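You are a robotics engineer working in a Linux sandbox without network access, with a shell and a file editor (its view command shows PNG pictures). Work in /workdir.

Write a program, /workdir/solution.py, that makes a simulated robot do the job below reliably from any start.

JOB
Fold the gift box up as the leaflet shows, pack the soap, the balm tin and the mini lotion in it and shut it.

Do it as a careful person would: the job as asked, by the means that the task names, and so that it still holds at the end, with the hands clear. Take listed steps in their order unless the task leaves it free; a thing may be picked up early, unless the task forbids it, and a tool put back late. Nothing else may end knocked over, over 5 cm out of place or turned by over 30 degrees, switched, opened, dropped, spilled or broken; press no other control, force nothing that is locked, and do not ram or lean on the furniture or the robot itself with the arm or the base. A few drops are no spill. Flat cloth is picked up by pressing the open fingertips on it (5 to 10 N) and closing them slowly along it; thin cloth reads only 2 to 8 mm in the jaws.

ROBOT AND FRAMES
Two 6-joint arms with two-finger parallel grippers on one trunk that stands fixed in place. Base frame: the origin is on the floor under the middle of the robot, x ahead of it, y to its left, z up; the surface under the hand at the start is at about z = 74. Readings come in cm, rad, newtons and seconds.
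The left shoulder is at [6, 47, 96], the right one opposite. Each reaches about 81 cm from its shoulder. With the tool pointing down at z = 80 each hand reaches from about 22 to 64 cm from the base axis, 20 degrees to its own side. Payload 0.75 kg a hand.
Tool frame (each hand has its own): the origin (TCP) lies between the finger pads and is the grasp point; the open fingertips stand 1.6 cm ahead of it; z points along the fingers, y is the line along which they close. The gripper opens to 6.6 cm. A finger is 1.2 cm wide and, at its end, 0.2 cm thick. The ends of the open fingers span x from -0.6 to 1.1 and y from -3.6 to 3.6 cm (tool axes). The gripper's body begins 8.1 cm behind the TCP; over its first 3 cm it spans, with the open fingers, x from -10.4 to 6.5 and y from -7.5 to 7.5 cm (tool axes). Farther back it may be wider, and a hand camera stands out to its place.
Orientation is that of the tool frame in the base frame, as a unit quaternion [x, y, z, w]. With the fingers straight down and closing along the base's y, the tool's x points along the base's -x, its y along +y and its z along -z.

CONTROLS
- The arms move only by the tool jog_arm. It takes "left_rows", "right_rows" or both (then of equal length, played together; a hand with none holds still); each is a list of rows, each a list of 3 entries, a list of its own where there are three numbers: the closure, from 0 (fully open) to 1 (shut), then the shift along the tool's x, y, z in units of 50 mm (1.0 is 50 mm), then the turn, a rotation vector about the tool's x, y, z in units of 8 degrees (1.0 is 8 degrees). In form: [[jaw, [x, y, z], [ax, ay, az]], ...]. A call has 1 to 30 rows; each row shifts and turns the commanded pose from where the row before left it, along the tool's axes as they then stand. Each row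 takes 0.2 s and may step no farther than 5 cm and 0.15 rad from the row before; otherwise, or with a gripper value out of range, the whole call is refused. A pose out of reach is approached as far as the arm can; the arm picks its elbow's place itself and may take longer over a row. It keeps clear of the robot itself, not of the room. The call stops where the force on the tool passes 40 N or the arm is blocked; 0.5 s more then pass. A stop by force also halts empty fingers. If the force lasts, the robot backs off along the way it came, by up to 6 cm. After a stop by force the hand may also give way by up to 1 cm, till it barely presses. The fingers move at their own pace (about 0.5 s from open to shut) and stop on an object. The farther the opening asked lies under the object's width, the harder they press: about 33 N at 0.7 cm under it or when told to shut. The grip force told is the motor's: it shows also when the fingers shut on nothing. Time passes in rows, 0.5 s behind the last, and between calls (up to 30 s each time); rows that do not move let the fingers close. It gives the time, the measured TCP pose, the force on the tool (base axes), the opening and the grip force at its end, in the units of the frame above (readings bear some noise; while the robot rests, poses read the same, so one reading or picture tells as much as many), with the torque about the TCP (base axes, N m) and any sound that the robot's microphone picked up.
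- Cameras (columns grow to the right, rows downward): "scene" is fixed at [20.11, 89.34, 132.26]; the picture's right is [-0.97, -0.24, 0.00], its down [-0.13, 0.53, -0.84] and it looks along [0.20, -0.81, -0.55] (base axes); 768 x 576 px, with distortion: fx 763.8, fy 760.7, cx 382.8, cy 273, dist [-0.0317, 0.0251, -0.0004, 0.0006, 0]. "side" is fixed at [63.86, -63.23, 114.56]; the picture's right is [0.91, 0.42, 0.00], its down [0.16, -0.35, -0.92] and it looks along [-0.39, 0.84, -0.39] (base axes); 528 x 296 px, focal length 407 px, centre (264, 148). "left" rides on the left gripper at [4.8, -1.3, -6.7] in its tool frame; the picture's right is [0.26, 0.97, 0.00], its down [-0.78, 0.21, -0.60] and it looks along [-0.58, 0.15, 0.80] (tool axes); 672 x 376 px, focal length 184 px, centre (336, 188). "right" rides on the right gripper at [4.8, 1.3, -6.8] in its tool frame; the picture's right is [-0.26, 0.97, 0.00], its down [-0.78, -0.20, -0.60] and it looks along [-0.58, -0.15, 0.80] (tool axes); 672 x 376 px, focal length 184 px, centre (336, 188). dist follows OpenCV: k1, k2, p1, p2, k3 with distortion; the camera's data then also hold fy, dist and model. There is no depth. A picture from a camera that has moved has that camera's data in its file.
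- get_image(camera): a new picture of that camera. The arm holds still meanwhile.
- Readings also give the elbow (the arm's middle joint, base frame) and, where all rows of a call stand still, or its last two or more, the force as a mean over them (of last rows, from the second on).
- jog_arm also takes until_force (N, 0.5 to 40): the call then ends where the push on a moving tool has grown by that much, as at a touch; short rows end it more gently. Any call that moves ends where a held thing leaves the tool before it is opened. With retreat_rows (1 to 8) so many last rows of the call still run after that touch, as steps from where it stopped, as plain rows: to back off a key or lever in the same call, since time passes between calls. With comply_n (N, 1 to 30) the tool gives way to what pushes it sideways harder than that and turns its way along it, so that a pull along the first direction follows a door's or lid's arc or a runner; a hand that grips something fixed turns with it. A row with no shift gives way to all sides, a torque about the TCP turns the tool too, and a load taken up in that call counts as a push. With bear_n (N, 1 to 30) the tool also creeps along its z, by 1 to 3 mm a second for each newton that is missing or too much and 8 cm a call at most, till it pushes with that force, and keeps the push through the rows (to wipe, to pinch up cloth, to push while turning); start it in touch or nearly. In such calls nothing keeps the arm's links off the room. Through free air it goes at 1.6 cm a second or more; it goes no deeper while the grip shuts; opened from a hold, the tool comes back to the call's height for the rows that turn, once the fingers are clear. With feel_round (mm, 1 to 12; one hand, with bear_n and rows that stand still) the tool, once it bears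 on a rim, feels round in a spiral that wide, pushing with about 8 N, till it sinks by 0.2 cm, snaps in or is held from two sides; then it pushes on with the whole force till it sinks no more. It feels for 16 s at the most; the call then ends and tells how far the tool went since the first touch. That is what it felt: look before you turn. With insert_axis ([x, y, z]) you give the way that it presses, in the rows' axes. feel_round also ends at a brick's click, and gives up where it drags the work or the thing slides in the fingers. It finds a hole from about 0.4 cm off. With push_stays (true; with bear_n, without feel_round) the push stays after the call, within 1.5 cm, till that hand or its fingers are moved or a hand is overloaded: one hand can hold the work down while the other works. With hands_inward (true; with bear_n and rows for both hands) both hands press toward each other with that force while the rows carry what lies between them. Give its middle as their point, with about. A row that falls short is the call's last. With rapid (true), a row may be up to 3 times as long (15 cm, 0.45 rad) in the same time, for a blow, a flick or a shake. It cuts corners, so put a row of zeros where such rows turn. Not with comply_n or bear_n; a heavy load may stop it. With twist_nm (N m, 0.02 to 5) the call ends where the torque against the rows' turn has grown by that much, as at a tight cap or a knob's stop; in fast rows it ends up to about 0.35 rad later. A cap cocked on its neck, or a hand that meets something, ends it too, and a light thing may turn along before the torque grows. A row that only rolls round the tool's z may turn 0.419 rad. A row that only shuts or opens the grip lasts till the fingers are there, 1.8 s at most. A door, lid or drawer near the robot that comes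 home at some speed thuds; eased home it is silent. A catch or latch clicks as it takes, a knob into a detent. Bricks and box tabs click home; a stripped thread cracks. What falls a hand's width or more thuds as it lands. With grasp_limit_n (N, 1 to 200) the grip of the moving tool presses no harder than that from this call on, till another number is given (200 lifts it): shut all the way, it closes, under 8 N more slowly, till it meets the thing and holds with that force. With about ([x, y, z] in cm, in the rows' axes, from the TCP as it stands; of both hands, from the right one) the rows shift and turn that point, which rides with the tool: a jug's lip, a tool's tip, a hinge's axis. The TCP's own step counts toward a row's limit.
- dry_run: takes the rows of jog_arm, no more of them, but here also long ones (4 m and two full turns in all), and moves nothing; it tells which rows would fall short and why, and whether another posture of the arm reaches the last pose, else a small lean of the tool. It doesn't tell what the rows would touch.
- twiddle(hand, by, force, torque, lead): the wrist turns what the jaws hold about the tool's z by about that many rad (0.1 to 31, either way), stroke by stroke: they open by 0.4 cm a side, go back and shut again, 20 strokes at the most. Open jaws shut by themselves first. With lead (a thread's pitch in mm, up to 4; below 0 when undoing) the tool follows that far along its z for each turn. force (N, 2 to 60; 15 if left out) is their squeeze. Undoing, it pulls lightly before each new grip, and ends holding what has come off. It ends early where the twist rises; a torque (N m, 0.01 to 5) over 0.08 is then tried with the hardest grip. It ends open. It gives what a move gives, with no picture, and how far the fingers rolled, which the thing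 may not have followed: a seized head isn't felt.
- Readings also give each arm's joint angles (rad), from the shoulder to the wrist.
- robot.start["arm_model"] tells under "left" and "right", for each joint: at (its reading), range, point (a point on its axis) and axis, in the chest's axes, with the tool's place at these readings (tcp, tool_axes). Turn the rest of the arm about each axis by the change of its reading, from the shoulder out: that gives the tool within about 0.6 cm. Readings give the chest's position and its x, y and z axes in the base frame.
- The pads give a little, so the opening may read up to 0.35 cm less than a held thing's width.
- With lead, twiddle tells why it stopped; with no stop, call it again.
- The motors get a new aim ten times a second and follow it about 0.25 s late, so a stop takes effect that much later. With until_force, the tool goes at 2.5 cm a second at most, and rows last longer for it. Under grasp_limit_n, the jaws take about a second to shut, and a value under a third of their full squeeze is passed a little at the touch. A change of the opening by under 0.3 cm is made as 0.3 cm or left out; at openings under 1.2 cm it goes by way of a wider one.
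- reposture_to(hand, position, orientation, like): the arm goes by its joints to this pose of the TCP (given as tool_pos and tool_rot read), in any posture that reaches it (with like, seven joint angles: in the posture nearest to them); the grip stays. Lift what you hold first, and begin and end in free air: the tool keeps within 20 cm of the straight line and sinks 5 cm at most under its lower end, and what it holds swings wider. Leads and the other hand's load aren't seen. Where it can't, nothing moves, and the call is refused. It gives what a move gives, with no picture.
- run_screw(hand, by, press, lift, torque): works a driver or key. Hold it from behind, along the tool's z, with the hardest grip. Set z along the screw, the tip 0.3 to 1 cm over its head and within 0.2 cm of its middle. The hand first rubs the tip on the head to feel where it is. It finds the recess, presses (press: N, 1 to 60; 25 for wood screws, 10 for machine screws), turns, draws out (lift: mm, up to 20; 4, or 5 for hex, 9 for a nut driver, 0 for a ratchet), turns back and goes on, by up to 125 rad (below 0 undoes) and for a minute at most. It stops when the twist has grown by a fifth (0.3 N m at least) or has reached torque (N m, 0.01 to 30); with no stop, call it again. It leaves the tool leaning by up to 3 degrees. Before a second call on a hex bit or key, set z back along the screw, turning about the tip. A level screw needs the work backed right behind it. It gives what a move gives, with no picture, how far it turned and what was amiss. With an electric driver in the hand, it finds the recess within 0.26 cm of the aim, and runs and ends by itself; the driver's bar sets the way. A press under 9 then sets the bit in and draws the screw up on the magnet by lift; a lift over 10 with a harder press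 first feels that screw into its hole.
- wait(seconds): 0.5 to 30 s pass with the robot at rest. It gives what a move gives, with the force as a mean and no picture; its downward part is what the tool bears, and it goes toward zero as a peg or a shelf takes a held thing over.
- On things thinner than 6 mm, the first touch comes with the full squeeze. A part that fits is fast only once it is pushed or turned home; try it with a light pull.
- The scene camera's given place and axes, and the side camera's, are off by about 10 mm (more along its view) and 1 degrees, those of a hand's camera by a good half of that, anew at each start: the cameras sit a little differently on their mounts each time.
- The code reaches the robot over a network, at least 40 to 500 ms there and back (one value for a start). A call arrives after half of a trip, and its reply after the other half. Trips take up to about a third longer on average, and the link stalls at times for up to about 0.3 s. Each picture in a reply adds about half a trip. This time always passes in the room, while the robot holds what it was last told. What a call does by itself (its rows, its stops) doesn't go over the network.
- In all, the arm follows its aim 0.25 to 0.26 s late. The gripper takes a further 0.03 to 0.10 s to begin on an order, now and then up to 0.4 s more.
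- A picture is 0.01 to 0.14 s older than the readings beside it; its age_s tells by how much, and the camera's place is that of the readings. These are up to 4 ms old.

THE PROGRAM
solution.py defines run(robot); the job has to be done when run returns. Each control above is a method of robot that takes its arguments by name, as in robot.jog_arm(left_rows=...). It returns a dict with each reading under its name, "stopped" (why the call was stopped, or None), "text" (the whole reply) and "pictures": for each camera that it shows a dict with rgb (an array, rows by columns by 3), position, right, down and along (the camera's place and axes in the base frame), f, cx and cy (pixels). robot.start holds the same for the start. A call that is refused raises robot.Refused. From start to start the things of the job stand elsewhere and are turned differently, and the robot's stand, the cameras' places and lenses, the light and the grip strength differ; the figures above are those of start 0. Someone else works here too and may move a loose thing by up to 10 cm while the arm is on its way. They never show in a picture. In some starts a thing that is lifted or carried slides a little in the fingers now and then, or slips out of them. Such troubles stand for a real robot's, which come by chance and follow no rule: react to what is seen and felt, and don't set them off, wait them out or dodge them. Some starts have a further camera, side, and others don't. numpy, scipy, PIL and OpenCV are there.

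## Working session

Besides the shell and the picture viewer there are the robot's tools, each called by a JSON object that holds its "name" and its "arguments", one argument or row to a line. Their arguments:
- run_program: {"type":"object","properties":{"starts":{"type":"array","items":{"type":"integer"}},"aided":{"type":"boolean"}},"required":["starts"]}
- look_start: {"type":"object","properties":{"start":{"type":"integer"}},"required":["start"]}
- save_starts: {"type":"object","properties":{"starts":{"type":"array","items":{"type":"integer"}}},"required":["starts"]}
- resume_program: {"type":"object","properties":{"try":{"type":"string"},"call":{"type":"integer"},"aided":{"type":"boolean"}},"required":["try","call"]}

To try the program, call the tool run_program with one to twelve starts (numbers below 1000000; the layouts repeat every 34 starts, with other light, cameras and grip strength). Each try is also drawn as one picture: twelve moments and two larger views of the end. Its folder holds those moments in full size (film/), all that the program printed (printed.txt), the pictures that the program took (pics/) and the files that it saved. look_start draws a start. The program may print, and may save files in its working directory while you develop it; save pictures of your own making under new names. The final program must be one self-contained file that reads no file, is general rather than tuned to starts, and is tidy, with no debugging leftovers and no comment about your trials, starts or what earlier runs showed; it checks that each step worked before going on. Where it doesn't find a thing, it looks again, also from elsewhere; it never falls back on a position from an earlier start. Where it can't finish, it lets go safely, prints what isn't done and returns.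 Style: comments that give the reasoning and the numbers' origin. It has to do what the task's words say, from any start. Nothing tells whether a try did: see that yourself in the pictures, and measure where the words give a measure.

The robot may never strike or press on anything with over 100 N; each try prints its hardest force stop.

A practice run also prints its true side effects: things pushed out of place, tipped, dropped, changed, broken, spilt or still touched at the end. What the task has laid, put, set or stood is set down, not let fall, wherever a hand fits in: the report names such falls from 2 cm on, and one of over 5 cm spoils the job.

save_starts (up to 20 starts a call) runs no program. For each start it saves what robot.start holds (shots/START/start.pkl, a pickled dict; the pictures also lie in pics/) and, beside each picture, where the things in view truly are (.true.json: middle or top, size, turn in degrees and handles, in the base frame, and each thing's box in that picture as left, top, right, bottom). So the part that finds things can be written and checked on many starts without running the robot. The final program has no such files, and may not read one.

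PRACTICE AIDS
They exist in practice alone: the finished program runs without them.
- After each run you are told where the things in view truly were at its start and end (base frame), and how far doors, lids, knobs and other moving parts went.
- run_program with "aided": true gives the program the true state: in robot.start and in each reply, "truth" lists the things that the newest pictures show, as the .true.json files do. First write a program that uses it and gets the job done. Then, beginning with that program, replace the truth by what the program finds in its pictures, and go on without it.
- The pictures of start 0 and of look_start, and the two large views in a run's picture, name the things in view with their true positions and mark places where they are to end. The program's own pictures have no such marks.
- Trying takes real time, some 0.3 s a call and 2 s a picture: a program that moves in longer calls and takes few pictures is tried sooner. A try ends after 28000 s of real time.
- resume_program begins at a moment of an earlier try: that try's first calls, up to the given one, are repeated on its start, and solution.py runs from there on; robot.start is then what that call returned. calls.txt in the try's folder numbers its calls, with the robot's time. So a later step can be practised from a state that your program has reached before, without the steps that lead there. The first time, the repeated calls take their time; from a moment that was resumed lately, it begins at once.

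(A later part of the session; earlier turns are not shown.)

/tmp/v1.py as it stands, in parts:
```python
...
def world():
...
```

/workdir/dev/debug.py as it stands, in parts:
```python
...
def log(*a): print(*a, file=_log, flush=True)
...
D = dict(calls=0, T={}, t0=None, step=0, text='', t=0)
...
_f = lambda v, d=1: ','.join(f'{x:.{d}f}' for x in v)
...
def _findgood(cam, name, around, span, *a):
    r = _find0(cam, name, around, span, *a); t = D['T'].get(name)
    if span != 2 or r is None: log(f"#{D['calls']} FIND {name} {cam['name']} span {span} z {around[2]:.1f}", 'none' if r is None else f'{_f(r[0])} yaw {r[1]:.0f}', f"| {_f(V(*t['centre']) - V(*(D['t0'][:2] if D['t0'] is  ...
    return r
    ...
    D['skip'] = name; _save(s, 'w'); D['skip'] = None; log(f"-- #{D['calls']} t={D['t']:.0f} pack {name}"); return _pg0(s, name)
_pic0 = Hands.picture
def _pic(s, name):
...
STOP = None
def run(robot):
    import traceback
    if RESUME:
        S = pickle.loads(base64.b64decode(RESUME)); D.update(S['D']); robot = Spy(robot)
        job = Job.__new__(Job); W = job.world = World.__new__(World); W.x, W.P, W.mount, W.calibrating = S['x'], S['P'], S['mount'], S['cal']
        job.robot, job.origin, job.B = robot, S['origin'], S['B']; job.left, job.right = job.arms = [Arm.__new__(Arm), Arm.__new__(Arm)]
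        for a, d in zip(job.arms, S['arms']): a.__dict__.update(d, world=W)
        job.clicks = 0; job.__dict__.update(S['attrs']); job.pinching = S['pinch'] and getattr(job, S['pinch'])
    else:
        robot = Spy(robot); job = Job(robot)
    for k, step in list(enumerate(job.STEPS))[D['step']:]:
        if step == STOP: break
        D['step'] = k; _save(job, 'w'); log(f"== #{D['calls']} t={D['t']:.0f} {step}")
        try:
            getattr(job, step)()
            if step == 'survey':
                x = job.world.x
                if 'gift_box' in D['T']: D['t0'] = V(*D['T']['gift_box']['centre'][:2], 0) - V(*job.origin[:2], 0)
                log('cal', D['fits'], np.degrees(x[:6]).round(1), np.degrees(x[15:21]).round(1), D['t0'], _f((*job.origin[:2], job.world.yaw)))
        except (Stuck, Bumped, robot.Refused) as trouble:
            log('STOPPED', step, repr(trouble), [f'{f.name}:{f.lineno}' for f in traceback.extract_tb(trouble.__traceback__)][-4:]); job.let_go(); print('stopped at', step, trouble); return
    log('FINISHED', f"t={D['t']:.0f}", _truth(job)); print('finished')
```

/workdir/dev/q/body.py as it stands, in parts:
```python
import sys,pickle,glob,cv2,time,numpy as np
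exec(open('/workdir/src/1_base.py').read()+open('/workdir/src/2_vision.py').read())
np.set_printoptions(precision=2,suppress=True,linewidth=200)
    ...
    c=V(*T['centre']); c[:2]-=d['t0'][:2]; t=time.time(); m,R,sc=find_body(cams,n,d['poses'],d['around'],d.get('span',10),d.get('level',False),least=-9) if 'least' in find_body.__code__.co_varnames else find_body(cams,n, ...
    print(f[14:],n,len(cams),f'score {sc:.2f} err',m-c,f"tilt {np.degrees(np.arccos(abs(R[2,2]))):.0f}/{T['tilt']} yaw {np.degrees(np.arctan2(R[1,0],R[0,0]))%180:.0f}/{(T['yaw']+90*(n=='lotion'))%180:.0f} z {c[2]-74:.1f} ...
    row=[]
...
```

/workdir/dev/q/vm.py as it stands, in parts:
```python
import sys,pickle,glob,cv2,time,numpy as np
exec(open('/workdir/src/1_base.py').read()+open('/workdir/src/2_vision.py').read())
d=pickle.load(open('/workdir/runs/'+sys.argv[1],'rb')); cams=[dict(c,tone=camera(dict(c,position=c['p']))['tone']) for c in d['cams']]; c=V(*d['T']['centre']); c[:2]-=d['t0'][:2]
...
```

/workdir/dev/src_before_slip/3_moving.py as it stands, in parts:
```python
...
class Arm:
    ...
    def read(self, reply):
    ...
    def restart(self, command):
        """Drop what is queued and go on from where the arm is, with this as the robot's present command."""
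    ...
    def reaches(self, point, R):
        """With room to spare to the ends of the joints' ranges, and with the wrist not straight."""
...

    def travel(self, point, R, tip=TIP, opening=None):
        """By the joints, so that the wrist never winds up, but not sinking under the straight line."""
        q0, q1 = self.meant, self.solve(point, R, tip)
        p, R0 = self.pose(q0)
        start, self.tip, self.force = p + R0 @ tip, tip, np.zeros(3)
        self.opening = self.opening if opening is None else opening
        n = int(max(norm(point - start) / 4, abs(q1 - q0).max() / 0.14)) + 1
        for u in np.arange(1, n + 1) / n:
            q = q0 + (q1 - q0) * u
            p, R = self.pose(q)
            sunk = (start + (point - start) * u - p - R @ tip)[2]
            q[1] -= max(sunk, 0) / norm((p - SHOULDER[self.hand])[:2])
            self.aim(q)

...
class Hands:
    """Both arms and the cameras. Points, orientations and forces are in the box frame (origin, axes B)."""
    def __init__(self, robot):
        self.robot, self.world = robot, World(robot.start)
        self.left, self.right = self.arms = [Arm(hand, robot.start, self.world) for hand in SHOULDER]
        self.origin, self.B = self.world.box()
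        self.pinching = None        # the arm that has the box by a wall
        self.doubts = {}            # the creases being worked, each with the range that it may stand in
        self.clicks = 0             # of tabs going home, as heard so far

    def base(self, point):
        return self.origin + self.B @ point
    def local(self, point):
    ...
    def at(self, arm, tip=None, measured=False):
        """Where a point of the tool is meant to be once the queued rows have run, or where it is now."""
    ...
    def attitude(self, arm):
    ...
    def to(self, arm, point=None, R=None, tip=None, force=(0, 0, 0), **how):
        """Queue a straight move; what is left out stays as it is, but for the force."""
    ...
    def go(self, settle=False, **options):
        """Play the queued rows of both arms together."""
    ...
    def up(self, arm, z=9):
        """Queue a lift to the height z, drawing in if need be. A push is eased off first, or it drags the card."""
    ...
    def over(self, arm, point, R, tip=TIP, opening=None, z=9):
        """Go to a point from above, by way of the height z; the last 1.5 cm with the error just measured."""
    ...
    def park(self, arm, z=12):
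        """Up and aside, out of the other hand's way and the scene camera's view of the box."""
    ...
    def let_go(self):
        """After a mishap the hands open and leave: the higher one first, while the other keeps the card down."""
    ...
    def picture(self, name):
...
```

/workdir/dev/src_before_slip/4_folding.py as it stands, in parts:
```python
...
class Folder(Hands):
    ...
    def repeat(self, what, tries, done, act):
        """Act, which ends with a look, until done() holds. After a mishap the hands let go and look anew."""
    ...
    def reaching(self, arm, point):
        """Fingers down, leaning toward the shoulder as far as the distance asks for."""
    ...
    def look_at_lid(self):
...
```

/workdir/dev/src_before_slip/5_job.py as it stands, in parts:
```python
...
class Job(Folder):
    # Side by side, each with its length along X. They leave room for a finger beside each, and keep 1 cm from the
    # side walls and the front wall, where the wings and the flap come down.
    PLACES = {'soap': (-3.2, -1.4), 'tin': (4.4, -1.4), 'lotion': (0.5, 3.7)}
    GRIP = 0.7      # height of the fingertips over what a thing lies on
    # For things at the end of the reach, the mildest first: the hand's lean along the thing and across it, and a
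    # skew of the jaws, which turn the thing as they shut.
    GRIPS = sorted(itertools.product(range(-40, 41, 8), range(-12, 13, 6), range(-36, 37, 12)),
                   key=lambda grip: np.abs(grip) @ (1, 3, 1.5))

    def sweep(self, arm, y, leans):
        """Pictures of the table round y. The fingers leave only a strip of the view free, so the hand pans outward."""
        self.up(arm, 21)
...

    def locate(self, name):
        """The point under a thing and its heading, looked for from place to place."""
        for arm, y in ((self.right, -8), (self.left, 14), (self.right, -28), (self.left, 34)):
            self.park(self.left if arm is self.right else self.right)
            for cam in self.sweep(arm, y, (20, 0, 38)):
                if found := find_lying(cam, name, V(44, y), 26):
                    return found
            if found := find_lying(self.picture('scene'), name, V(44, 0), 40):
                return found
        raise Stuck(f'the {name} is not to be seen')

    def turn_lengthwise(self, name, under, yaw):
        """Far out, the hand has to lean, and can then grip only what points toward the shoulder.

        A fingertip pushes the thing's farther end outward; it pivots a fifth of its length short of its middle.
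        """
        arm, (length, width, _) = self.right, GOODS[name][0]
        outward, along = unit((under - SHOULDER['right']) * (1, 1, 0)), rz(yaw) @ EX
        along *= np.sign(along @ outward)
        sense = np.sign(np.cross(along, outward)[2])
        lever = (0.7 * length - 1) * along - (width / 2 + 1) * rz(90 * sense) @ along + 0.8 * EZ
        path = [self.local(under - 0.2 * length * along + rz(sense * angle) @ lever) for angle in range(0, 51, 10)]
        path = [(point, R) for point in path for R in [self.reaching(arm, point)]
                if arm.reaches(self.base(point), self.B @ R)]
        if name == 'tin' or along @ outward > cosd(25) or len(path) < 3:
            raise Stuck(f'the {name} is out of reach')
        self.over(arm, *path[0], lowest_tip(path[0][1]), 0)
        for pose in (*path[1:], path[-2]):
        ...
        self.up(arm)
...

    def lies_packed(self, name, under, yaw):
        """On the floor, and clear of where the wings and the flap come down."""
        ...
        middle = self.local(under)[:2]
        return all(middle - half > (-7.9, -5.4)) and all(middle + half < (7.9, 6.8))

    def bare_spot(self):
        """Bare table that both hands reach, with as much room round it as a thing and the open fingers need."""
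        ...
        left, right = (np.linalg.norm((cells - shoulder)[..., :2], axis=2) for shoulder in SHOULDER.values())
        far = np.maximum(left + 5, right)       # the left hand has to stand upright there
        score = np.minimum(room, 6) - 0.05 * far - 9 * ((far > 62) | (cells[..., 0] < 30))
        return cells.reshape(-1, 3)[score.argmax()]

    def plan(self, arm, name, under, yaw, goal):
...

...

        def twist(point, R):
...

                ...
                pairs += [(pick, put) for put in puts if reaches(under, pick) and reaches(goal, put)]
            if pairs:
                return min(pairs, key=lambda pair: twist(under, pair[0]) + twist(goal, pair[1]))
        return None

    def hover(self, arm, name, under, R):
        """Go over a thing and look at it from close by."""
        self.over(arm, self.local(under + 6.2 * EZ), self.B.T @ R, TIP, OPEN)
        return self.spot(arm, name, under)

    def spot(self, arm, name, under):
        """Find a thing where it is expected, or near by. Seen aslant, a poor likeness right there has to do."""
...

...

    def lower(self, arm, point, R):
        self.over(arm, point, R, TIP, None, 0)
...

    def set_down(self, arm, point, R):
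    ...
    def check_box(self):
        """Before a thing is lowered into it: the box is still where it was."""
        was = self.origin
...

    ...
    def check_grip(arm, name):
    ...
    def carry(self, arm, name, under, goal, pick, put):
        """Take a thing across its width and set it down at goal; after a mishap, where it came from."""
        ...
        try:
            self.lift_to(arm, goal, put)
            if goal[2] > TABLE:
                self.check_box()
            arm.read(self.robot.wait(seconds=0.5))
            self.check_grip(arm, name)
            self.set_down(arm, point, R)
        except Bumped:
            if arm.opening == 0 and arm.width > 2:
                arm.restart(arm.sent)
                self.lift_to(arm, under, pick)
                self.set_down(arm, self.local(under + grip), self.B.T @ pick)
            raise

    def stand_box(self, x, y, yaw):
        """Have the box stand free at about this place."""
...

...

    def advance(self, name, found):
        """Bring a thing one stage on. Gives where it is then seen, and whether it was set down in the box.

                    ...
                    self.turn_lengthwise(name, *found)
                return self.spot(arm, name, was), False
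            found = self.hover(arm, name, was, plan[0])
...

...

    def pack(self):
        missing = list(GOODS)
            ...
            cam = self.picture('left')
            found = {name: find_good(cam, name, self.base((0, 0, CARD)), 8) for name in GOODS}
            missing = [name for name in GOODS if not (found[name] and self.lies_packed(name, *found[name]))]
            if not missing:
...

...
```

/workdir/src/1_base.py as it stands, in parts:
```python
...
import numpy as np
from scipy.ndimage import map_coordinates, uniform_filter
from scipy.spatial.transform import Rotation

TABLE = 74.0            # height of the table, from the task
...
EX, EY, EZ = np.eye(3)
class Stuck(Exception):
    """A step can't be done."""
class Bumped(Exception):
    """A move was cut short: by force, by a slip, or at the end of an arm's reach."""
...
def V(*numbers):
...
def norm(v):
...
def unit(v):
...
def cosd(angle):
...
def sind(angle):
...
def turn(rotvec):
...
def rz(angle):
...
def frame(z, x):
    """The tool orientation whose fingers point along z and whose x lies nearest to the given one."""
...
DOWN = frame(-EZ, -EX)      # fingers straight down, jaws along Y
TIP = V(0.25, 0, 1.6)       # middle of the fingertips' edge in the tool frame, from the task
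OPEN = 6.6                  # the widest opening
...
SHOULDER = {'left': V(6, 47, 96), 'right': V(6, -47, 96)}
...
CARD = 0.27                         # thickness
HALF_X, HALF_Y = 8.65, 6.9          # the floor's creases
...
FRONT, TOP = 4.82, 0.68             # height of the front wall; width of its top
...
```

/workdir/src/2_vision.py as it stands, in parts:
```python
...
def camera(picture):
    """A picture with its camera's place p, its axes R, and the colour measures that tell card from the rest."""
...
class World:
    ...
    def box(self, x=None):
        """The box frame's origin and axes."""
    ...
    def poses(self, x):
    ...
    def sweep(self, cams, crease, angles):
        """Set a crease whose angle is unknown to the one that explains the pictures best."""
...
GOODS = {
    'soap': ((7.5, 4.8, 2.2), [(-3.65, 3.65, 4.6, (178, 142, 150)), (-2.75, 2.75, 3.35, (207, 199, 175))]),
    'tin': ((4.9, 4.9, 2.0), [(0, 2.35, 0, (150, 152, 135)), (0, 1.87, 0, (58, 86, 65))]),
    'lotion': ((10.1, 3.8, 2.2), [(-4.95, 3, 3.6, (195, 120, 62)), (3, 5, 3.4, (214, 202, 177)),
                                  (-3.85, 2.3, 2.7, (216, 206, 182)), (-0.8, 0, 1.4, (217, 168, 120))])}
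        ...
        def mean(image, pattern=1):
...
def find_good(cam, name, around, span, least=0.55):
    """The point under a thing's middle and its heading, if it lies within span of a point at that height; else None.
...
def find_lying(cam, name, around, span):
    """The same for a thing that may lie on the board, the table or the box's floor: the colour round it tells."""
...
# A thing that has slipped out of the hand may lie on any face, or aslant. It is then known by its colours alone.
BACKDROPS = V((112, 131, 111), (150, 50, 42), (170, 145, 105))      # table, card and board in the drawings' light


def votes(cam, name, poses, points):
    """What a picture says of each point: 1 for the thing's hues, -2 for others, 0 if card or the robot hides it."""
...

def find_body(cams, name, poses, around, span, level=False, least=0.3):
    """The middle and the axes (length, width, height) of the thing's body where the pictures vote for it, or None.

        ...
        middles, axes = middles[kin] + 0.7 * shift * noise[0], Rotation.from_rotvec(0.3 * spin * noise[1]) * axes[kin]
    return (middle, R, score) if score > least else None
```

View /tmp/v.png

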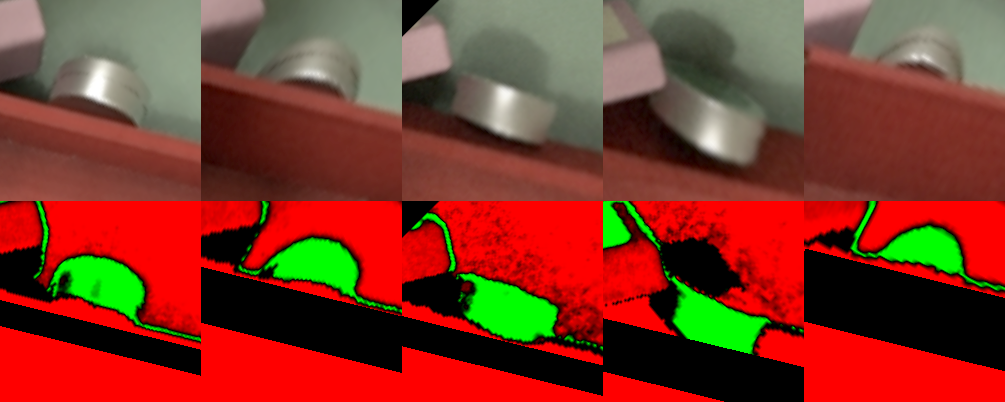

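```bash
cd /workdir; python3 - <<'E'
p='src/2_vision.py'; s=open(p).read()
s=s.replace("level=False, least=0.3):","level=False, least=0.2):").replace("return (middle, R, score) if score > least else None","return (middle, R, score) if score > least else None")
open(p,'w').write(s)
p='src/3_moving.py'; s=open(p).read()
s=s.replace("""        self.clicks = 0             # of tabs going home, as heard so far
""","""        self.clicks = 0             # of tabs going home, as heard so far
        self.last_known = {}        # per thing, where it was last seen or held
""")
s=s.replace('''    def travel(self, point, R, tip=TIP, opening=None):''','''    def travel(self, point, R, tip=TIP, opening=None, pace=1):''')
s=s.replace("n = int(max(norm(point - start) / 4, abs(q1 - q0).max() / 0.14)) + 1","n = int(max(norm(point - start) / 4, abs(q1 - q0).max() / 0.14) / pace) + 1")
open(p,'w').write(s)

p='src/5_job.py'; s=open(p).read()
def between(s,a,b,new):
    i=s.index(a); j=s.index(b,i); return s[:i]+new+s[j:]
s=between(s,"    def locate(self, name):","    def turn_lengthwise(",'''    def views(self, point):
        """Pictures of one place from both hands, each leaning toward its shoulder, and from the scene camera."""
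        cams = []
        for arm, other, leans in ((self.left, self.right, (5, 30)), (self.right, self.left, (15, 35))):
            self.park(other, 19)
            way = unit((SHOULDER[arm.hand] - point) * (1, 1, 0))
            for R in (frame(-EZ * cosd(angle) - way * sind(angle), way) for angle in leans):
                if arm.reaches(point - 23 * R[:, 2], R):
                    self.up(arm, 19)
                    arm.travel(point - 23 * R[:, 2], R, TIP, OPEN)
                    self.go(settle=True)
                    cams.append(self.picture(arm.hand))
        self.park(self.right)
        return cams + [self.picture('scene')]

    def read_labels(self, name):
        """The point under a thing that lies label up, and its heading, looked for from place to place; or None."""
        for arm, y in ((self.right, -8), (self.left, 14), (self.right, -28), (self.left, 34)):
            self.park(self.left if arm is self.right else self.right)
            for cam in self.sweep(arm, y, (20, 0, 38)):
                if found := find_lying(cam, name, V(44, y), 26):
                    return found
            if found := find_lying(self.picture('scene'), name, V(44, 0), 40):
                return found
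        return None

    def search(self, name, places):
        """A thing's middle and axes, however it lies, at the first of these places where it shows; or None."""
        for x, y in places:
            point = V(x, y, TABLE)
            if body := find_body(self.views(point), name, self.world.poses(self.world.x), point, 10):
                return body
        return None

    def locate(self, name):
        """The point under a thing and its heading. One that stands on edge or leans is first laid flat."""
        for _ in range(5):
            body = name in self.last_known and self.search(name, [self.last_known[name][:2]])
            if not body and (found := self.read_labels(name)):
                return found
            body = body or self.search(name, itertools.product((32, 49), (0, 17, -17, 34, -34)))
            if not body:
                raise Stuck(f'the {name} is not to be seen')
            middle, axes = self.last_known[name], _ = body[:2]
            if abs(axes[2, 2]) > cosd(25):
                under = V(*middle[:2], max(TABLE, middle[2] - GOODS[name][0][2] / 2))
                return under, math.degrees(math.atan2(axes[1, 0], axes[0, 0]))
            self.rake(name, middle, axes)
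        raise Stuck(f'the {name} does not lie flat')

    def inside(self, point, margin=0):
        x, y, _ = self.local(point)
        return abs(x) < HALF_X + margin and abs(y) < HALF_Y + margin

    def rake(self, name, middle, axes):
        """Press a fingertip on a thing and draw it off the wall: in the box toward its place, else away from the box.

        The finger presses a little ahead of the middle, so that a thing on edge falls over rather than slides.
        """
        half, here, inside = V(*GOODS[name][0]) / 2, self.local(middle), self.inside(middle, -0.5)
        if inside:
            way = V(*self.PLACES[name], here[2]) - here
        elif self.inside(middle, 5):
            way = 4 * unit((here - np.clip(here, (-7.5, -6, 0), (7.5, 6, 0))) * (1, 1, 0))
        else:
            way = 4 * unit((self.local(self.RELAY) - here) * (1, 1, 0))
        normal = axes[:, 2] @ self.B * (1, 1, 0)
        if norm(normal) > sind(60):
            way = 3.5 * unit(normal) * np.sign(way @ normal)
        top = here + EZ * min(half / (np.abs(axes[2]) + 1e-6)) + 0.4 * unit(way)
        arm = self.left if norm((middle - SHOULDER['left'])[:2]) < 58 else self.right
        R = DOWN if inside else self.reaching(arm, top)
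        self.park(self.right if arm is self.left else self.left)
        self.over(arm, top + 1.2 * EZ, R, TIP, 0, 12)
        self.to(arm, top, force=-3 * EZ, n=4)
        self.go()
        self.to(arm, top + way, force=2 * unit(way) - 3 * EZ, step=0.5)
        self.up(arm, 10)
        self.go()
        self.last_known[name] = self.base(top + way)
        self.check_box()

''')
s=s.replace("""    GRIP = 0.7 ""","""    RELAY = V(35, 1.5, TABLE)       # where the hands pass things on if it is free: before the box, in reach of both
    GRIP = 0.7 """)
s=s.replace("""        far = np.maximum(left + 5, right)       # the left hand has to stand upright there
        score = np.minimum(room, 6) - 0.05 * far - 9 * ((far > 62) | (cells[..., 0] < 30))
""","""        far = (left > 57) | (right > 62)        # the left hand has to stand upright there
        score = np.minimum(room, 6) - 0.05 * np.linalg.norm(cells - self.RELAY, axis=2) - 9 * (far | (cells[..., 0] < 30))
""")
s=between(s,"    def spot(self, arm, name, under):","    def lower(self",'''    def spot(self, cam, name, under):
        """Find a thing that lies flat where it is expected, by its label or else by its colours; or near by."""
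        found = find_good(cam, name, under, 1.2, 0.65)
        if not found and (body := find_body([cam], name, self.world.poses(self.world.x), under, 2, True, 0.6)):
            found = V(*body[0][:2], under[2]), math.degrees(math.atan2(body[1][1, 0], body[1][0, 0]))
        found = found or find_lying(cam, name, under, 12)
        if found:
            self.last_known[name] = found[0]
        return found

    def lift_to(self, arm, point, R):
        """Carry gently and low, in case the thing slips out: 1.2 cm over the walls, or over the other things."""
        crosses = self.inside(point) != self.inside(self.base(self.at(arm)))
        height = max(6.9 if crosses else 5, self.at(arm)[2] + 1)
        self.up(arm, height)
        arm.travel(V(*point[:2], TABLE + height), R, pace=0.5)
        self.go(settle=True)

''')
s=s.replace("return self.spot(arm, name, under)\n","return self.spot(self.picture(arm.hand), name, under)\n")
s=s.replace("return self.spot(arm, name, was), False","return self.spot(self.picture(arm.hand), name, was), False")
s=s.replace("self.local(under + 6.2 * EZ), self.B.T @ R, TIP, OPEN)","self.local(under + 6.2 * EZ), self.B.T @ R, TIP, OPEN)")
s=s.replace('''        """Before a thing is lowered into it: the box is still where it was."""''','''        """The box is still where it was."""''')
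s=between(s,"        try:\n            self.lift_to(arm, goal, put)","    def stand_box(",'''        try:
            self.lift_to(arm, goal, put)
            self.check_grip(arm, name)
            self.set_down(arm, point, R)
        except Bumped:
            if arm.opening == 0 and arm.width > 2:
                arm.restart(arm.sent)
                self.lift_to(arm, under, pick)
                self.set_down(arm, self.local(under + grip), self.B.T @ pick)
            raise
        finally:
            self.last_known[name] = self.base(self.at(arm, measured=True))

''')
s=between(s,"    def advance(self","    def pack(self):",'''    def hemmed_in(self, name, under, R):
        """Whether a wall is in the way of the open fingers, whose outer faces slope by 23 degrees."""
        reach = GOODS[name][0][1] / 2 + 0.4 + math.tan(math.radians(23)) * max(0, TABLE + FRONT - self.GRIP - under[2])
        corners = [under + R @ V(x, y, 0) for x in (-1, 1) for y in (-reach, reach)]
        if self.inside(under):
            return not all(self.inside(corner, -0.4) for corner in corners)
        return any(self.inside(corner, 1) for corner in corners)

    def advance(self, name, found):
        """Bring a thing one stage on. Gives where it is then seen, and whether it was set down in the box.

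        Only the right hand reaches the board and only the left one stands upright over the box, so they relay.
        """
        left, right = self.arms
        goal = self.base((*self.PLACES[name], CARD))
        arm = left if self.plan(left, name, *found, goal) else right
        self.park(right if arm is left else left)
        if arm is right:
            goal = self.bare_spot()
        for _ in range(3):
            was, plan = found[0], self.plan(arm, name, *found, goal)
            if not plan:
                if arm is right:
                    self.turn_lengthwise(name, *found)
                return self.spot(self.picture(arm.hand), name, was), False
            if self.hemmed_in(name, was, plan[0]):
                if self.lies_packed(name, *found) and norm((was - goal)[:2]) < 1.2:
                    return found, True      # no hand fits in, and it lies where it is to be
                self.rake(name, was + EZ * GOODS[name][0][2] / 2, rz(found[1]))
                return None, False
            found = self.hover(arm, name, was, plan[0])
            if not found:
                break
            plan = self.plan(arm, name, *found, goal)
            if plan and norm((found[0] - was)[:2]) < 1.5:
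                if arm is left:
                    self.check_box()
                self.carry(arm, name, found[0], goal, *plan)
                if arm is left:
                    self.check_box()
                return self.spot(self.picture(arm.hand), name, goal), arm is left
        return found, False

    def pack_good(self, name):
        found = None
        for _ in range(16):
            try:
                self.stand_box(39, 17.5, 15)        # leaves bare table before it
                found, boxed = self.advance(name, found or self.locate(name))
                if boxed and found and self.lies_packed(name, *found):
                    return
            except Bumped:
                found = None
                self.let_go()
                self.look_at_lid()
        raise Stuck(f'the {name} is not in the box')

''')
s=s.replace("""            found = {name: find_good(cam, name, self.base((0, 0, CARD)), 8) for name in GOODS}
""","""            found = {name: self.spot(cam, name, self.last_known[name]) for name in GOODS}
""")
s=s.replace("return all(middle - half > (-7.9, -5.4)) and all(middle + half < (7.9, 6.8))","return under[2] < TABLE + 1 and all(middle - half > (-7.9, -5.4)) and all(middle + half < (7.9, 6.8))")
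s=s.replace("""            if pairs:
                return min(pairs, key=lambda pair: twist(under, pair[0]) + twist(goal, pair[1]))""","""            if pairs:
                return min(pairs, key=lambda pair: (self.hemmed_in(name, under, pair[0]),
                                                    twist(under, pair[0]) + twist(goal, pair[1])))""")
s=s.replace("middle, axes = self.last_known[name], _ = body[:2]","middle, axes = body[:2]\n            self.last_known[name] = middle")
open(p,'w').write(s)

p='dev/debug.py'; s=open(p).read()
s=s.replace("_pic0 = Hands.picture","""_fb0 = find_body
def find_body(cams, name, poses, around, span, level=False, least=0.2):
    r = _fb0(cams, name, poses, around, span, level, -9); t = D['T'].get(name)
    if t:
        pickle.dump(dict(cams=[{k: v for k, v in c.items() if k != 'tone'} for c in cams], T=t, t0=D['t0'], name=name, around=around, poses=poses, span=span, level=level), open(f"b{D['calls']}.pkl", 'wb'))
        log(f"#{D['calls']} BODY {name} n{len(cams)} sc {r[2]:.2f} {_f(r[0])} T{np.degrees(np.arccos(abs(r[1][2, 2]))):.0f} | {_f(V(*t['centre']) - V(*D['t0'][:2], 0))} T{t['tilt']}{'?' * t.get('old', 0)}")
    return r if r[2] > least else None
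_pic0 = Hands.picture""")
s=s.replace("job.clicks = 0; job.__dict__","job.clicks = 0; job.last_known = {}; job.__dict__")
s=s.replace("if span != 2 or r is None: log(","if span < 2 or span > 2 and r is not None: log(")
open(p,'w').write(s)
E
cat > dev/x_drop.py <<'E'

# each good slips at the given shares of the left hand's carry, one after the other
SLIPS = dict(soap=[0.45], tin=[0.62], lotion=[0.6])
_lt0 = Job.lift_to; _pg1 = Job.pack_good
def _lt(s, arm, point, R):
    todo = SLIPS.get(D['name'] + ('_r' if arm is s.right else ''))
    if not todo or s.inside(s.base(s.at(arm))): return _lt0(s, arm, point, R)
    h = 6.9 if arm is s.left else 5
    s.up(arm, h); a = s.at(arm); b = s.local(V(*point[:2], TABLE + h)); u = todo.pop(0)
    R0 = s.attitude(arm); Rm = R0 @ turn(Rotation.from_matrix(R0.T @ s.B.T @ R).as_rotvec() * u)
    s.to(arm, a + (b - a) * u, Rm, step=2); s.to(arm, a + (b - a) * (u + 0.1), opening=OPEN, n=1); s.to(arm, n=2)
    s.go(); t = D['T'][D['name']]; log('DROP', D['name'], u, _f(s.at(arm)))
    raise Bumped('imitated')
def _pgd(s, name): D['name'] = name; return _pg1(s, name)
Job.lift_to, Job.pack_good = _lt, _pgd
_rk0 = Job.rake
def _rk(s, name, m, axes):
    log('RAKE', name, _f(s.local(m))); _rk0(s, name, m, axes)
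Job.rake = _rk
E
cat > dev/pk <<'E'
#!/bin/bash
cd /workdir; grep -hE "DROP|RAKE|BODY|STOP|FINI|BUMP|^-- |set_down.* w[0-9.]+ " ${1:-$(dev/L)}/log.txt | grep -v "set_down.*,9\.[0-9] e\|set_down.*,10\.[0-9] e" | sed -E 's/ e [-0-9.,]+ F.*BUMPED/ BUMPED/; s/(set_down<carry . [-0-9.,]+) .*/\1/' | cut -c1-130
E
chmod +x dev/pk; dev/mk runs/071_start146/w227.pkl stop=shut dev/x_drop.py
```

```text
(no output)
```

{"name": "resume_program", "arguments": {
  "try": "071_start146",
  "call": 227,
  "aided": true
}}

```text
start 146: the program ran to its end; ended at 1045 s after 307 calls; force stops 0; side effects: mini lotion was let fall 4 cm into its place; picture: runs/075_start146/film.png
truly, at the start (base frame, cm): gift box middle [36.1, 21.7, 74.1], turned -6.0 degrees; soap middle [36.7, -15.7, 75.9], turned 135.0 degrees; gift box inside top [36.1, 21.8, 74.3], turned -6.0 degrees; balm tin middle [43.0, -9.5, 75.8], turned 119.0 degrees; mini lotion middle [50.5, -4.8, 75.9], turned -146.0 degrees; parts board middle [43.6, -10.2, 74.4], turned 129.0 degrees; gift box back wall middle [36.9, 30.9, 74.1], turned to -0.0 degrees (shut 90.0, open 0.0); gift box left side middle [25.0, 22.7, 74.1], turned to 0.0 degrees (shut 90.0, open 0.0); gift box front wall middle [35.2, 12.4, 74.1], turned to -0.0 degrees (shut 90.0, open 0.0); gift box inner wall middle [34.6, 7.0, 74.1], turned to 0.0 degrees (shut 90.0, open 0.0); gift box right side middle [47.1, 20.6, 74.1], turned to 0.0 degrees (shut 90.0, open 0.0); gift box wall top middle [34.9, 9.6, 74.1], turned to -0.0 degrees (shut 90.0, open 0.0); gift box left back ear middle [25.9, 31.9, 74.1], turned to 0.0 degrees (shut 90.0, open 0.0); gift box left front ear middle [24.1, 13.3, 74.1], turned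 to -0.0 degrees (shut 90.0, open 0.0); gift box right back ear middle [47.9, 29.8, 74.1], turned to 0.0 degrees (shut 90.0, open 0.0); gift box right front ear middle [46.1, 11.1, 74.1], turned to -0.0 degrees (shut 90.0, open 0.0)
truly, at the end (base frame, cm): gift box middle [39.0, 17.3, 74.1], turned 14.0 degrees; soap middle [36.4, 15.4, 75.4], turned -166.0 degrees; gift box inside top [39.0, 17.5, 74.3], turned 14.0 degrees; balm tin middle [43.8, 17.1, 75.3], turned -69.0 degrees; mini lotion middle [38.1, 16.0, 77.6], turned -101.0 degrees; gift box lid flap middle [34.3, 36.5, 87.7], turned to 58.6 degrees (shut 90.0, open 0.0); gift box right lid wing middle [43.6, 33.2, 83.1], turned to 88.3 degrees (shut 90.0, open 0.0); gift box lid middle [35.4, 32.2, 81.6], turned to 0.0 degrees (shut 90.0, open 0.0); gift box left lid wing middle [27.5, 29.3, 83.1], turned to 86.8 degrees (shut 90.0, open 0.0); gift box right back ear middle [43.3, 25.3, 76.6], turned to 86.9 degrees (shut 90.0, open 0.0); gift box wall top middle [40.6, 10.9, 79.0], turned to 79.4 degrees (shut 90.0, open 0.0); gift box left back ear middle [31.6, 22.4, 76.6], turned to 86.7 degrees (shut 90.0, open 0.0); gift box back wall middle [36.9, 25.8, 75.7], turned to 41.3 degrees (shut 90.0, open 0.0); gift box right side middle [47.5, 19.4, 76.6], turned to 88.8 degrees (shut 90.0, open 0.0); gift box left side middle [30.6, 15.2, 76.6], turned to 88.8 degrees (shut 90.0, open 0.0); gift box inner wall middle [40.5, 11.3, 76.7], turned to 99.6 degrees (shut 90.0, open 0.0)
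truly, parts that move: gift box back wall turns from 90 (shut) to 0 (open) degrees: -0 at the start, -0 to 41.4 on the way, 41.3 at the end; gift box left side turns from 90 (shut) to 0 (open) degrees: 0 at the start, 0 to 88.8 on the way, 88.8 at the end; gift box front wall turns from 90 (shut) to 0 (open) degrees: -0 at the start, -0 to 90.2 on the way, 89.5 at the end; gift box inner wall turns from 90 (shut) to 0 (open) degrees: 0 at the start, 0 to 100.2 on the way, 99.6 at the end; gift box right side turns from 90 (shut) to 0 (open) degrees: 0 at the start, 0 to 88.8 on the way, 88.8 at the end; gift box wall top turns from 90 (shut) to 0 (open) degrees: -0 at the start, -0 to 80.3 on the way, 79.4 at the end; gift box left back ear turns from 90 (shut) to 0 (open) degrees: 0 at the start, 0 to 86.7 on the way, 86.7 at the end; gift box left front ear turns from 90 (shut) to 0 (open) degrees: -0 at the start, -0 to 89.7 on the way, 89.6 at the end
solution.py:2019: RuntimeWarning: invalid value encountered in arccos
  log(f"#{D['calls']} BODY {name} n{len(cams)} sc {r[2]:.2f} {_f(r[0])} T{np.degrees(np.arccos(abs(r[1][2, 2]))):.0f} | {_f(V(*t['centre']) - V(*D['t0'][:2], 0))} T{t['tilt']}{'?' * t.get('old', 0)}")
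stopped at pack the lotion does not lie flat
```

```bash
cd /workdir; dev/pk
```

```text
-- #227 t=559 pack soap
-- #227 t=559 try: the box does not stay in place
#254 set_down<carry r -8.0,-14.2,0.6
DROP soap 0.45 -5.5,-7.1,6.9
#286 BODY soap n5 sc 0.92 34.5,4.4,76.5 T88 | 34.5,4.3,76.4 T90
RAKE soap -7.3,-11.3,2.4
#305 BODY soap n5 sc 0.94 34.6,4.4,76.5 T89 | 34.5,4.3,76.4 T90
RAKE soap -7.3,-11.3,2.5
#324 BODY soap n5 sc 0.97 34.4,0.7,75.1 T2 | 34.5,4.3,76.4 T90?
#328 BODY soap n1 sc 0.99 34.4,0.7,75.1 T0 | 34.5,4.3,76.4 T90?
#337 set_down<carry l -3.3,-1.2,0.8
#341 BODY soap n1 sc 0.95 36.3,15.3,75.4 Tnan | 36.2,15.2,75.4 T180
-- #341 t=733 pack tin
#360 set_down<carry r -7.5,-14.1,0.6
DROP tin 0.62 1.1,-4.9,6.9
#389 BODY tin n4 sc 0.87 41.1,3.1,75.5 T21 | 41.2,3.1,75.0 T180
#393 BODY tin n1 sc 0.84 41.2,3.2,75.5 T0 | 41.2,3.1,75.0 T180
#402 set_down<carry l 4.4,-1.3,1.4
#406 BODY tin n1 sc 0.86 43.7,17.0,75.3 Tnan | 43.6,16.9,75.3 T180
-- #406 t=825 pack lotion
#425 set_down<carry r -7.6,-14.3,0.4
DROP lotion 0.6 -2.0,-1.6,6.9
#455 BODY lotion n4 sc 0.80 38.5,14.7,77.2 T38 | 38.1,14.9,77.6 T0
RAKE lotion -1.0,-2.3,3.2
#472 BODY lotion n4 sc 0.81 38.4,15.3,77.4 T30 | 38.1,15.2,77.6 T0
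RAKE lotion -0.9,-1.7,3.4
#489 BODY lotion n4 sc 0.82 38.1,15.5,77.4 T34 | 37.9,15.6,77.6 T0
RAKE lotion -1.2,-1.4,3.4
#506 BODY lotion n4 sc 0.81 38.3,15.7,77.4 T32 | 38.0,15.8,77.6 T0
RAKE lotion -1.0,-1.2,3.4
#523 BODY lotion n4 sc 0.82 38.1,15.7,77.5 T32 | 38.0,15.8,77.6 T0
RAKE lotion -1.1,-1.2,3.4
STOPPED pack Stuck('the lotion does not lie flat') ['_pgd:2064', '_pg:2013', 'pack_good:1779', 'locate:1549']
```

```bash
cd /workdir; grep -h "rake<" runs/075*/log.txt | cut -c1-80 | head -8; ls runs/075*/pics | tail -32 | head -12 | tr '\n' ' '
```

```text
#290 rake<_rk l -7.4,-11.5,4.6 e 0.0,0.2,-0.3 F 0,-1,3 w0.00 | -0.1,-0.1,0.3 bw=
#291 rake<_rk l -8.1,-14.6,9.9 e 0.5,0.4,-0.1 F -0,-0,-2 w0.00 | -0.1,-0.1,0.3 b
#309 rake<_rk l -7.3,-11.5,4.7 e 0.1,0.1,-0.3 F 0,1,5 w0.00 | -0.2,-0.0,0.3 bw=4
#310 rake<_rk l -8.5,-15.2,9.6 e -0.1,-0.2,-0.4 F 1,-2,-2 w0.00 | -0.2,-0.0,0.3 
#459 rake<_rk l -1.0,-1.8,4.4 e -0.2,0.1,-0.2 F -0,-0,2 w0.00 | -0.0,-0.1,0.3 bw
#460 rake<_rk l 0.7,4.2,10.1 e 0.1,0.2,0.1 F -0,-0,-2 w0.00 | -0.0,-0.1,0.3 bw=4
#476 rake<_rk l -0.8,-1.2,4.4 e 0.0,0.1,-0.3 F 1,-1,7 w0.00 | -0.1,-0.1,0.3 bw=4
#477 rake<_rk l 0.6,4.2,10.0 e 0.0,0.1,-0.0 F -1,-0,-1 w0.00 | -0.1,-0.1,0.3 bw=
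529_right.json 529_right.png 531_scene.json 531_scene.png 537_scene.json 537_scene.png 538_left.json 538_left.png 541_left.json 541_left.png 543_left.json 543_left.png 
```

```bash
cd /workdir; python3 - <<'E'
p='src/2_vision.py'; s=open(p).read()
a=s.index("def find_body(")
s=s[:a]+'''def skin(name):
    """A thing as a rounded block, in small facets: their middles, and their normals times their areas."""
    half, (plan, edge) = V(*GOODS[name][0]) / 2, ROUNDNESS[name]
    ticks = np.linspace(-1, 1, 7)
    points = V(*(p for p in itertools.product(ticks, ticks, ticks[::2]) if np.abs(p).max() == 1))
    size = np.linalg.norm(np.c_[np.linalg.norm(points[:, :2], plan, axis=1), points[:, 2]], edge, axis=1)
    hull = ConvexHull(points / size[:, None] * half)
    a, b, c = hull.points[hull.simplices.T]
    return (a + b + c) / 3, hull.equations[:, :3] * np.linalg.norm(np.cross(b - a, c - a), axis=1)[:, None] / 2


def find_body(cams, name, poses, around, span, level=False, least=0.2):
    """The middle and the axes (length, width, height) of the thing whose outlines take in most votes, or None.

    The best of many random poses are varied ever more finely. If level, it lies flat at around's height.
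    """
    (facets, normals), (length, _, height), step = skin(name), GOODS[name][0], 0.25
    ticks = np.arange(-span - length / 2, span + length / 2, step)
    heights = around[2] + np.arange(-0.5, 2.8, step) if level else TABLE + np.arange(-0.5, 11, step)
    cells = np.stack(np.meshgrid(around[0] + ticks, around[1] + ticks, heights, indexing='ij'), -1)
    said = np.stack([votes(cam, name, poses, cells.reshape(len(ticks), -1, 3)) for cam in cams], -1)
    said = said.reshape(*cells.shape[:3], -1)
    said[[0, -1]] = said[:, [0, -1]] = said[:, :, [0, -1]] = -2
    said[cells[..., 0] > 58] = -2           # the leaflet's white is too like the labels' cream
    sights, rng = V(*(unit(cam['p'] - around) for cam in cams)), np.random.default_rng(0)
    shift, spin = (V(1, 1, 0), EZ) if level else np.ones((2, 3))
    likely = np.maximum(uniform_filter(said.mean(-1), 6), 0).ravel() ** 4 + 1e-12
    middles = cells.reshape(-1, 3)[rng.choice(len(likely), 4000, p=likely / likely.sum())]
    middles = middles * shift + (around + EZ * height / 2) * (1 - shift)
    axes = Rotation.from_rotvec(rng.normal(0, 1.5, middles.shape) * spin)
    for spread in 0.8 ** np.arange(14):
        Rs = axes.as_matrix()
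        at = np.rint((middles[:, None] + facets @ Rs.swapaxes(1, 2) - cells[0, 0, 0]) / step).astype(int)
        areas = np.maximum(normals @ (sights @ Rs).swapaxes(1, 2), 0)
        scores = (said[tuple(np.moveaxis(at.clip(0, np.subtract(cells.shape[:3], 1)), -1, 0))] * areas).sum((1, 2))
        best = np.argsort(-scores)[:100]
        middle, R, share = middles[best[0]], Rs[best[0]], scores[best[0]] / areas[best[0]].sum()
        kin = np.repeat(best, 12)
        noise = rng.normal(0, spread, (2, len(kin), 3)) * (np.arange(len(kin)) % 12 > 0)[:, None]
        middles, axes = middles[kin] + 0.7 * shift * noise[0], Rotation.from_rotvec(0.3 * spin * noise[1]) * axes[kin]
    return (middle, R, share) if share > least else None

'''
s=s.replace("""in the drawings' light
""","""in the drawings' light
ROUNDNESS = {'soap': (12, 12), 'tin': (2, 12), 'lotion': (6, 5)}    # of outline and edge: 2 is round, more is square
""")
open(p,'w').write(s)
p='src/1_base.py'; s=open(p).read()
s=s.replace("from scipy.ndimage import map_coordinates, uniform_filter\n","from scipy.ndimage import uniform_filter\nfrom scipy.spatial import ConvexHull\n")
open(p,'w').write(s)
E
sed -i 's/np.arccos(abs(R\[2,2\]))/np.arccos(min(1,abs(R[2,2])))/' dev/q/body.py; sed -i 's/np.arccos(abs(r\[1\]\[2, 2\]))/np.arccos(min(1, abs(r[1][2, 2])))/' dev/debug.py; python3 dev/q/body.py 074 075
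```

```text
074_start146/b282.pkl soap 5 score 0.79 err [0.08 0.22 0.14] tilt 86/90 yaw 167/166 z 2.4 5.5s
074_start146/b328.pkl tin 5 score 0.25 err [-0.18  0.43  0.15] tilt 72/99 yaw 23/22 z 2.4 5.1s
074_start146/b420.pkl lotion 5 score 0.88 err [-0.25  0.15 -0.12] tilt 13/3 yaw 162/161 z 6.1 6.2s
075_start146/b286.pkl soap 5 score 0.88 err [-0.07  0.27  0.33] tilt 90/90 yaw 179/176 z 2.4 5.5s
075_start146/b305.pkl soap 5 score 0.89 err [ 0.28 -0.06  0.09] tilt 89/90 yaw 178/176 z 2.4 5.6s
075_start146/b324.pkl soap 5 score 0.96 err [ 0.01 -3.54 -1.13] tilt 1/90 yaw 176/176 z 2.4 5.8s
075_start146/b328.pkl soap 1 score 1.00 err [ 0.01 -3.54 -1.28] tilt 0/90 yaw 177/176 z 2.4 0.6s
075_start146/b341.pkl soap 1 score 0.97 err [ 0.14  0.2  -0.04] tilt 0/180 yaw 11/14 z 1.4 0.5s
075_start146/b389.pkl tin 4 score 0.85 err [-0.16  0.18  0.56] tilt 19/180 yaw 30/37 z 1.0 3.9s
075_start146/b393.pkl tin 1 score 0.88 err [-0.01  0.08  0.52] tilt 0/180 yaw 2/37 z 1.0 0.5s
075_start146/b406.pkl tin 1 score 0.91 err [0.07 0.11 0.01] tilt 0/180 yaw 40/111 z 1.3 0.5s
075_start146/b455.pkl lotion 4 score 0.81 err [ 0.38 -0.03 -0.16] tilt 4/0 yaw 174/172 z 3.6 5.5s
075_start146/b472.pkl lotion 4 score 0.87 err [0.2  0.23 0.15] tilt 16/0 yaw 172/171 z 3.6 5.5s
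075_start146/b489.pkl lotion 4 score 0.86 err [0.24 0.07 0.12] tilt 16/0 yaw 173/171 z 3.6 5.4s
075_start146/b506.pkl lotion 4 score 0.85 err [ 0.39  0.08 -0.15] tilt 7/0 yaw 171/170 z 3.6 5.6s
075_start146/b523.pkl lotion 4 score 0.86 err [0.24 0.12 0.09] tilt 18/0 yaw 174/170 z 3.6 5.5s
```

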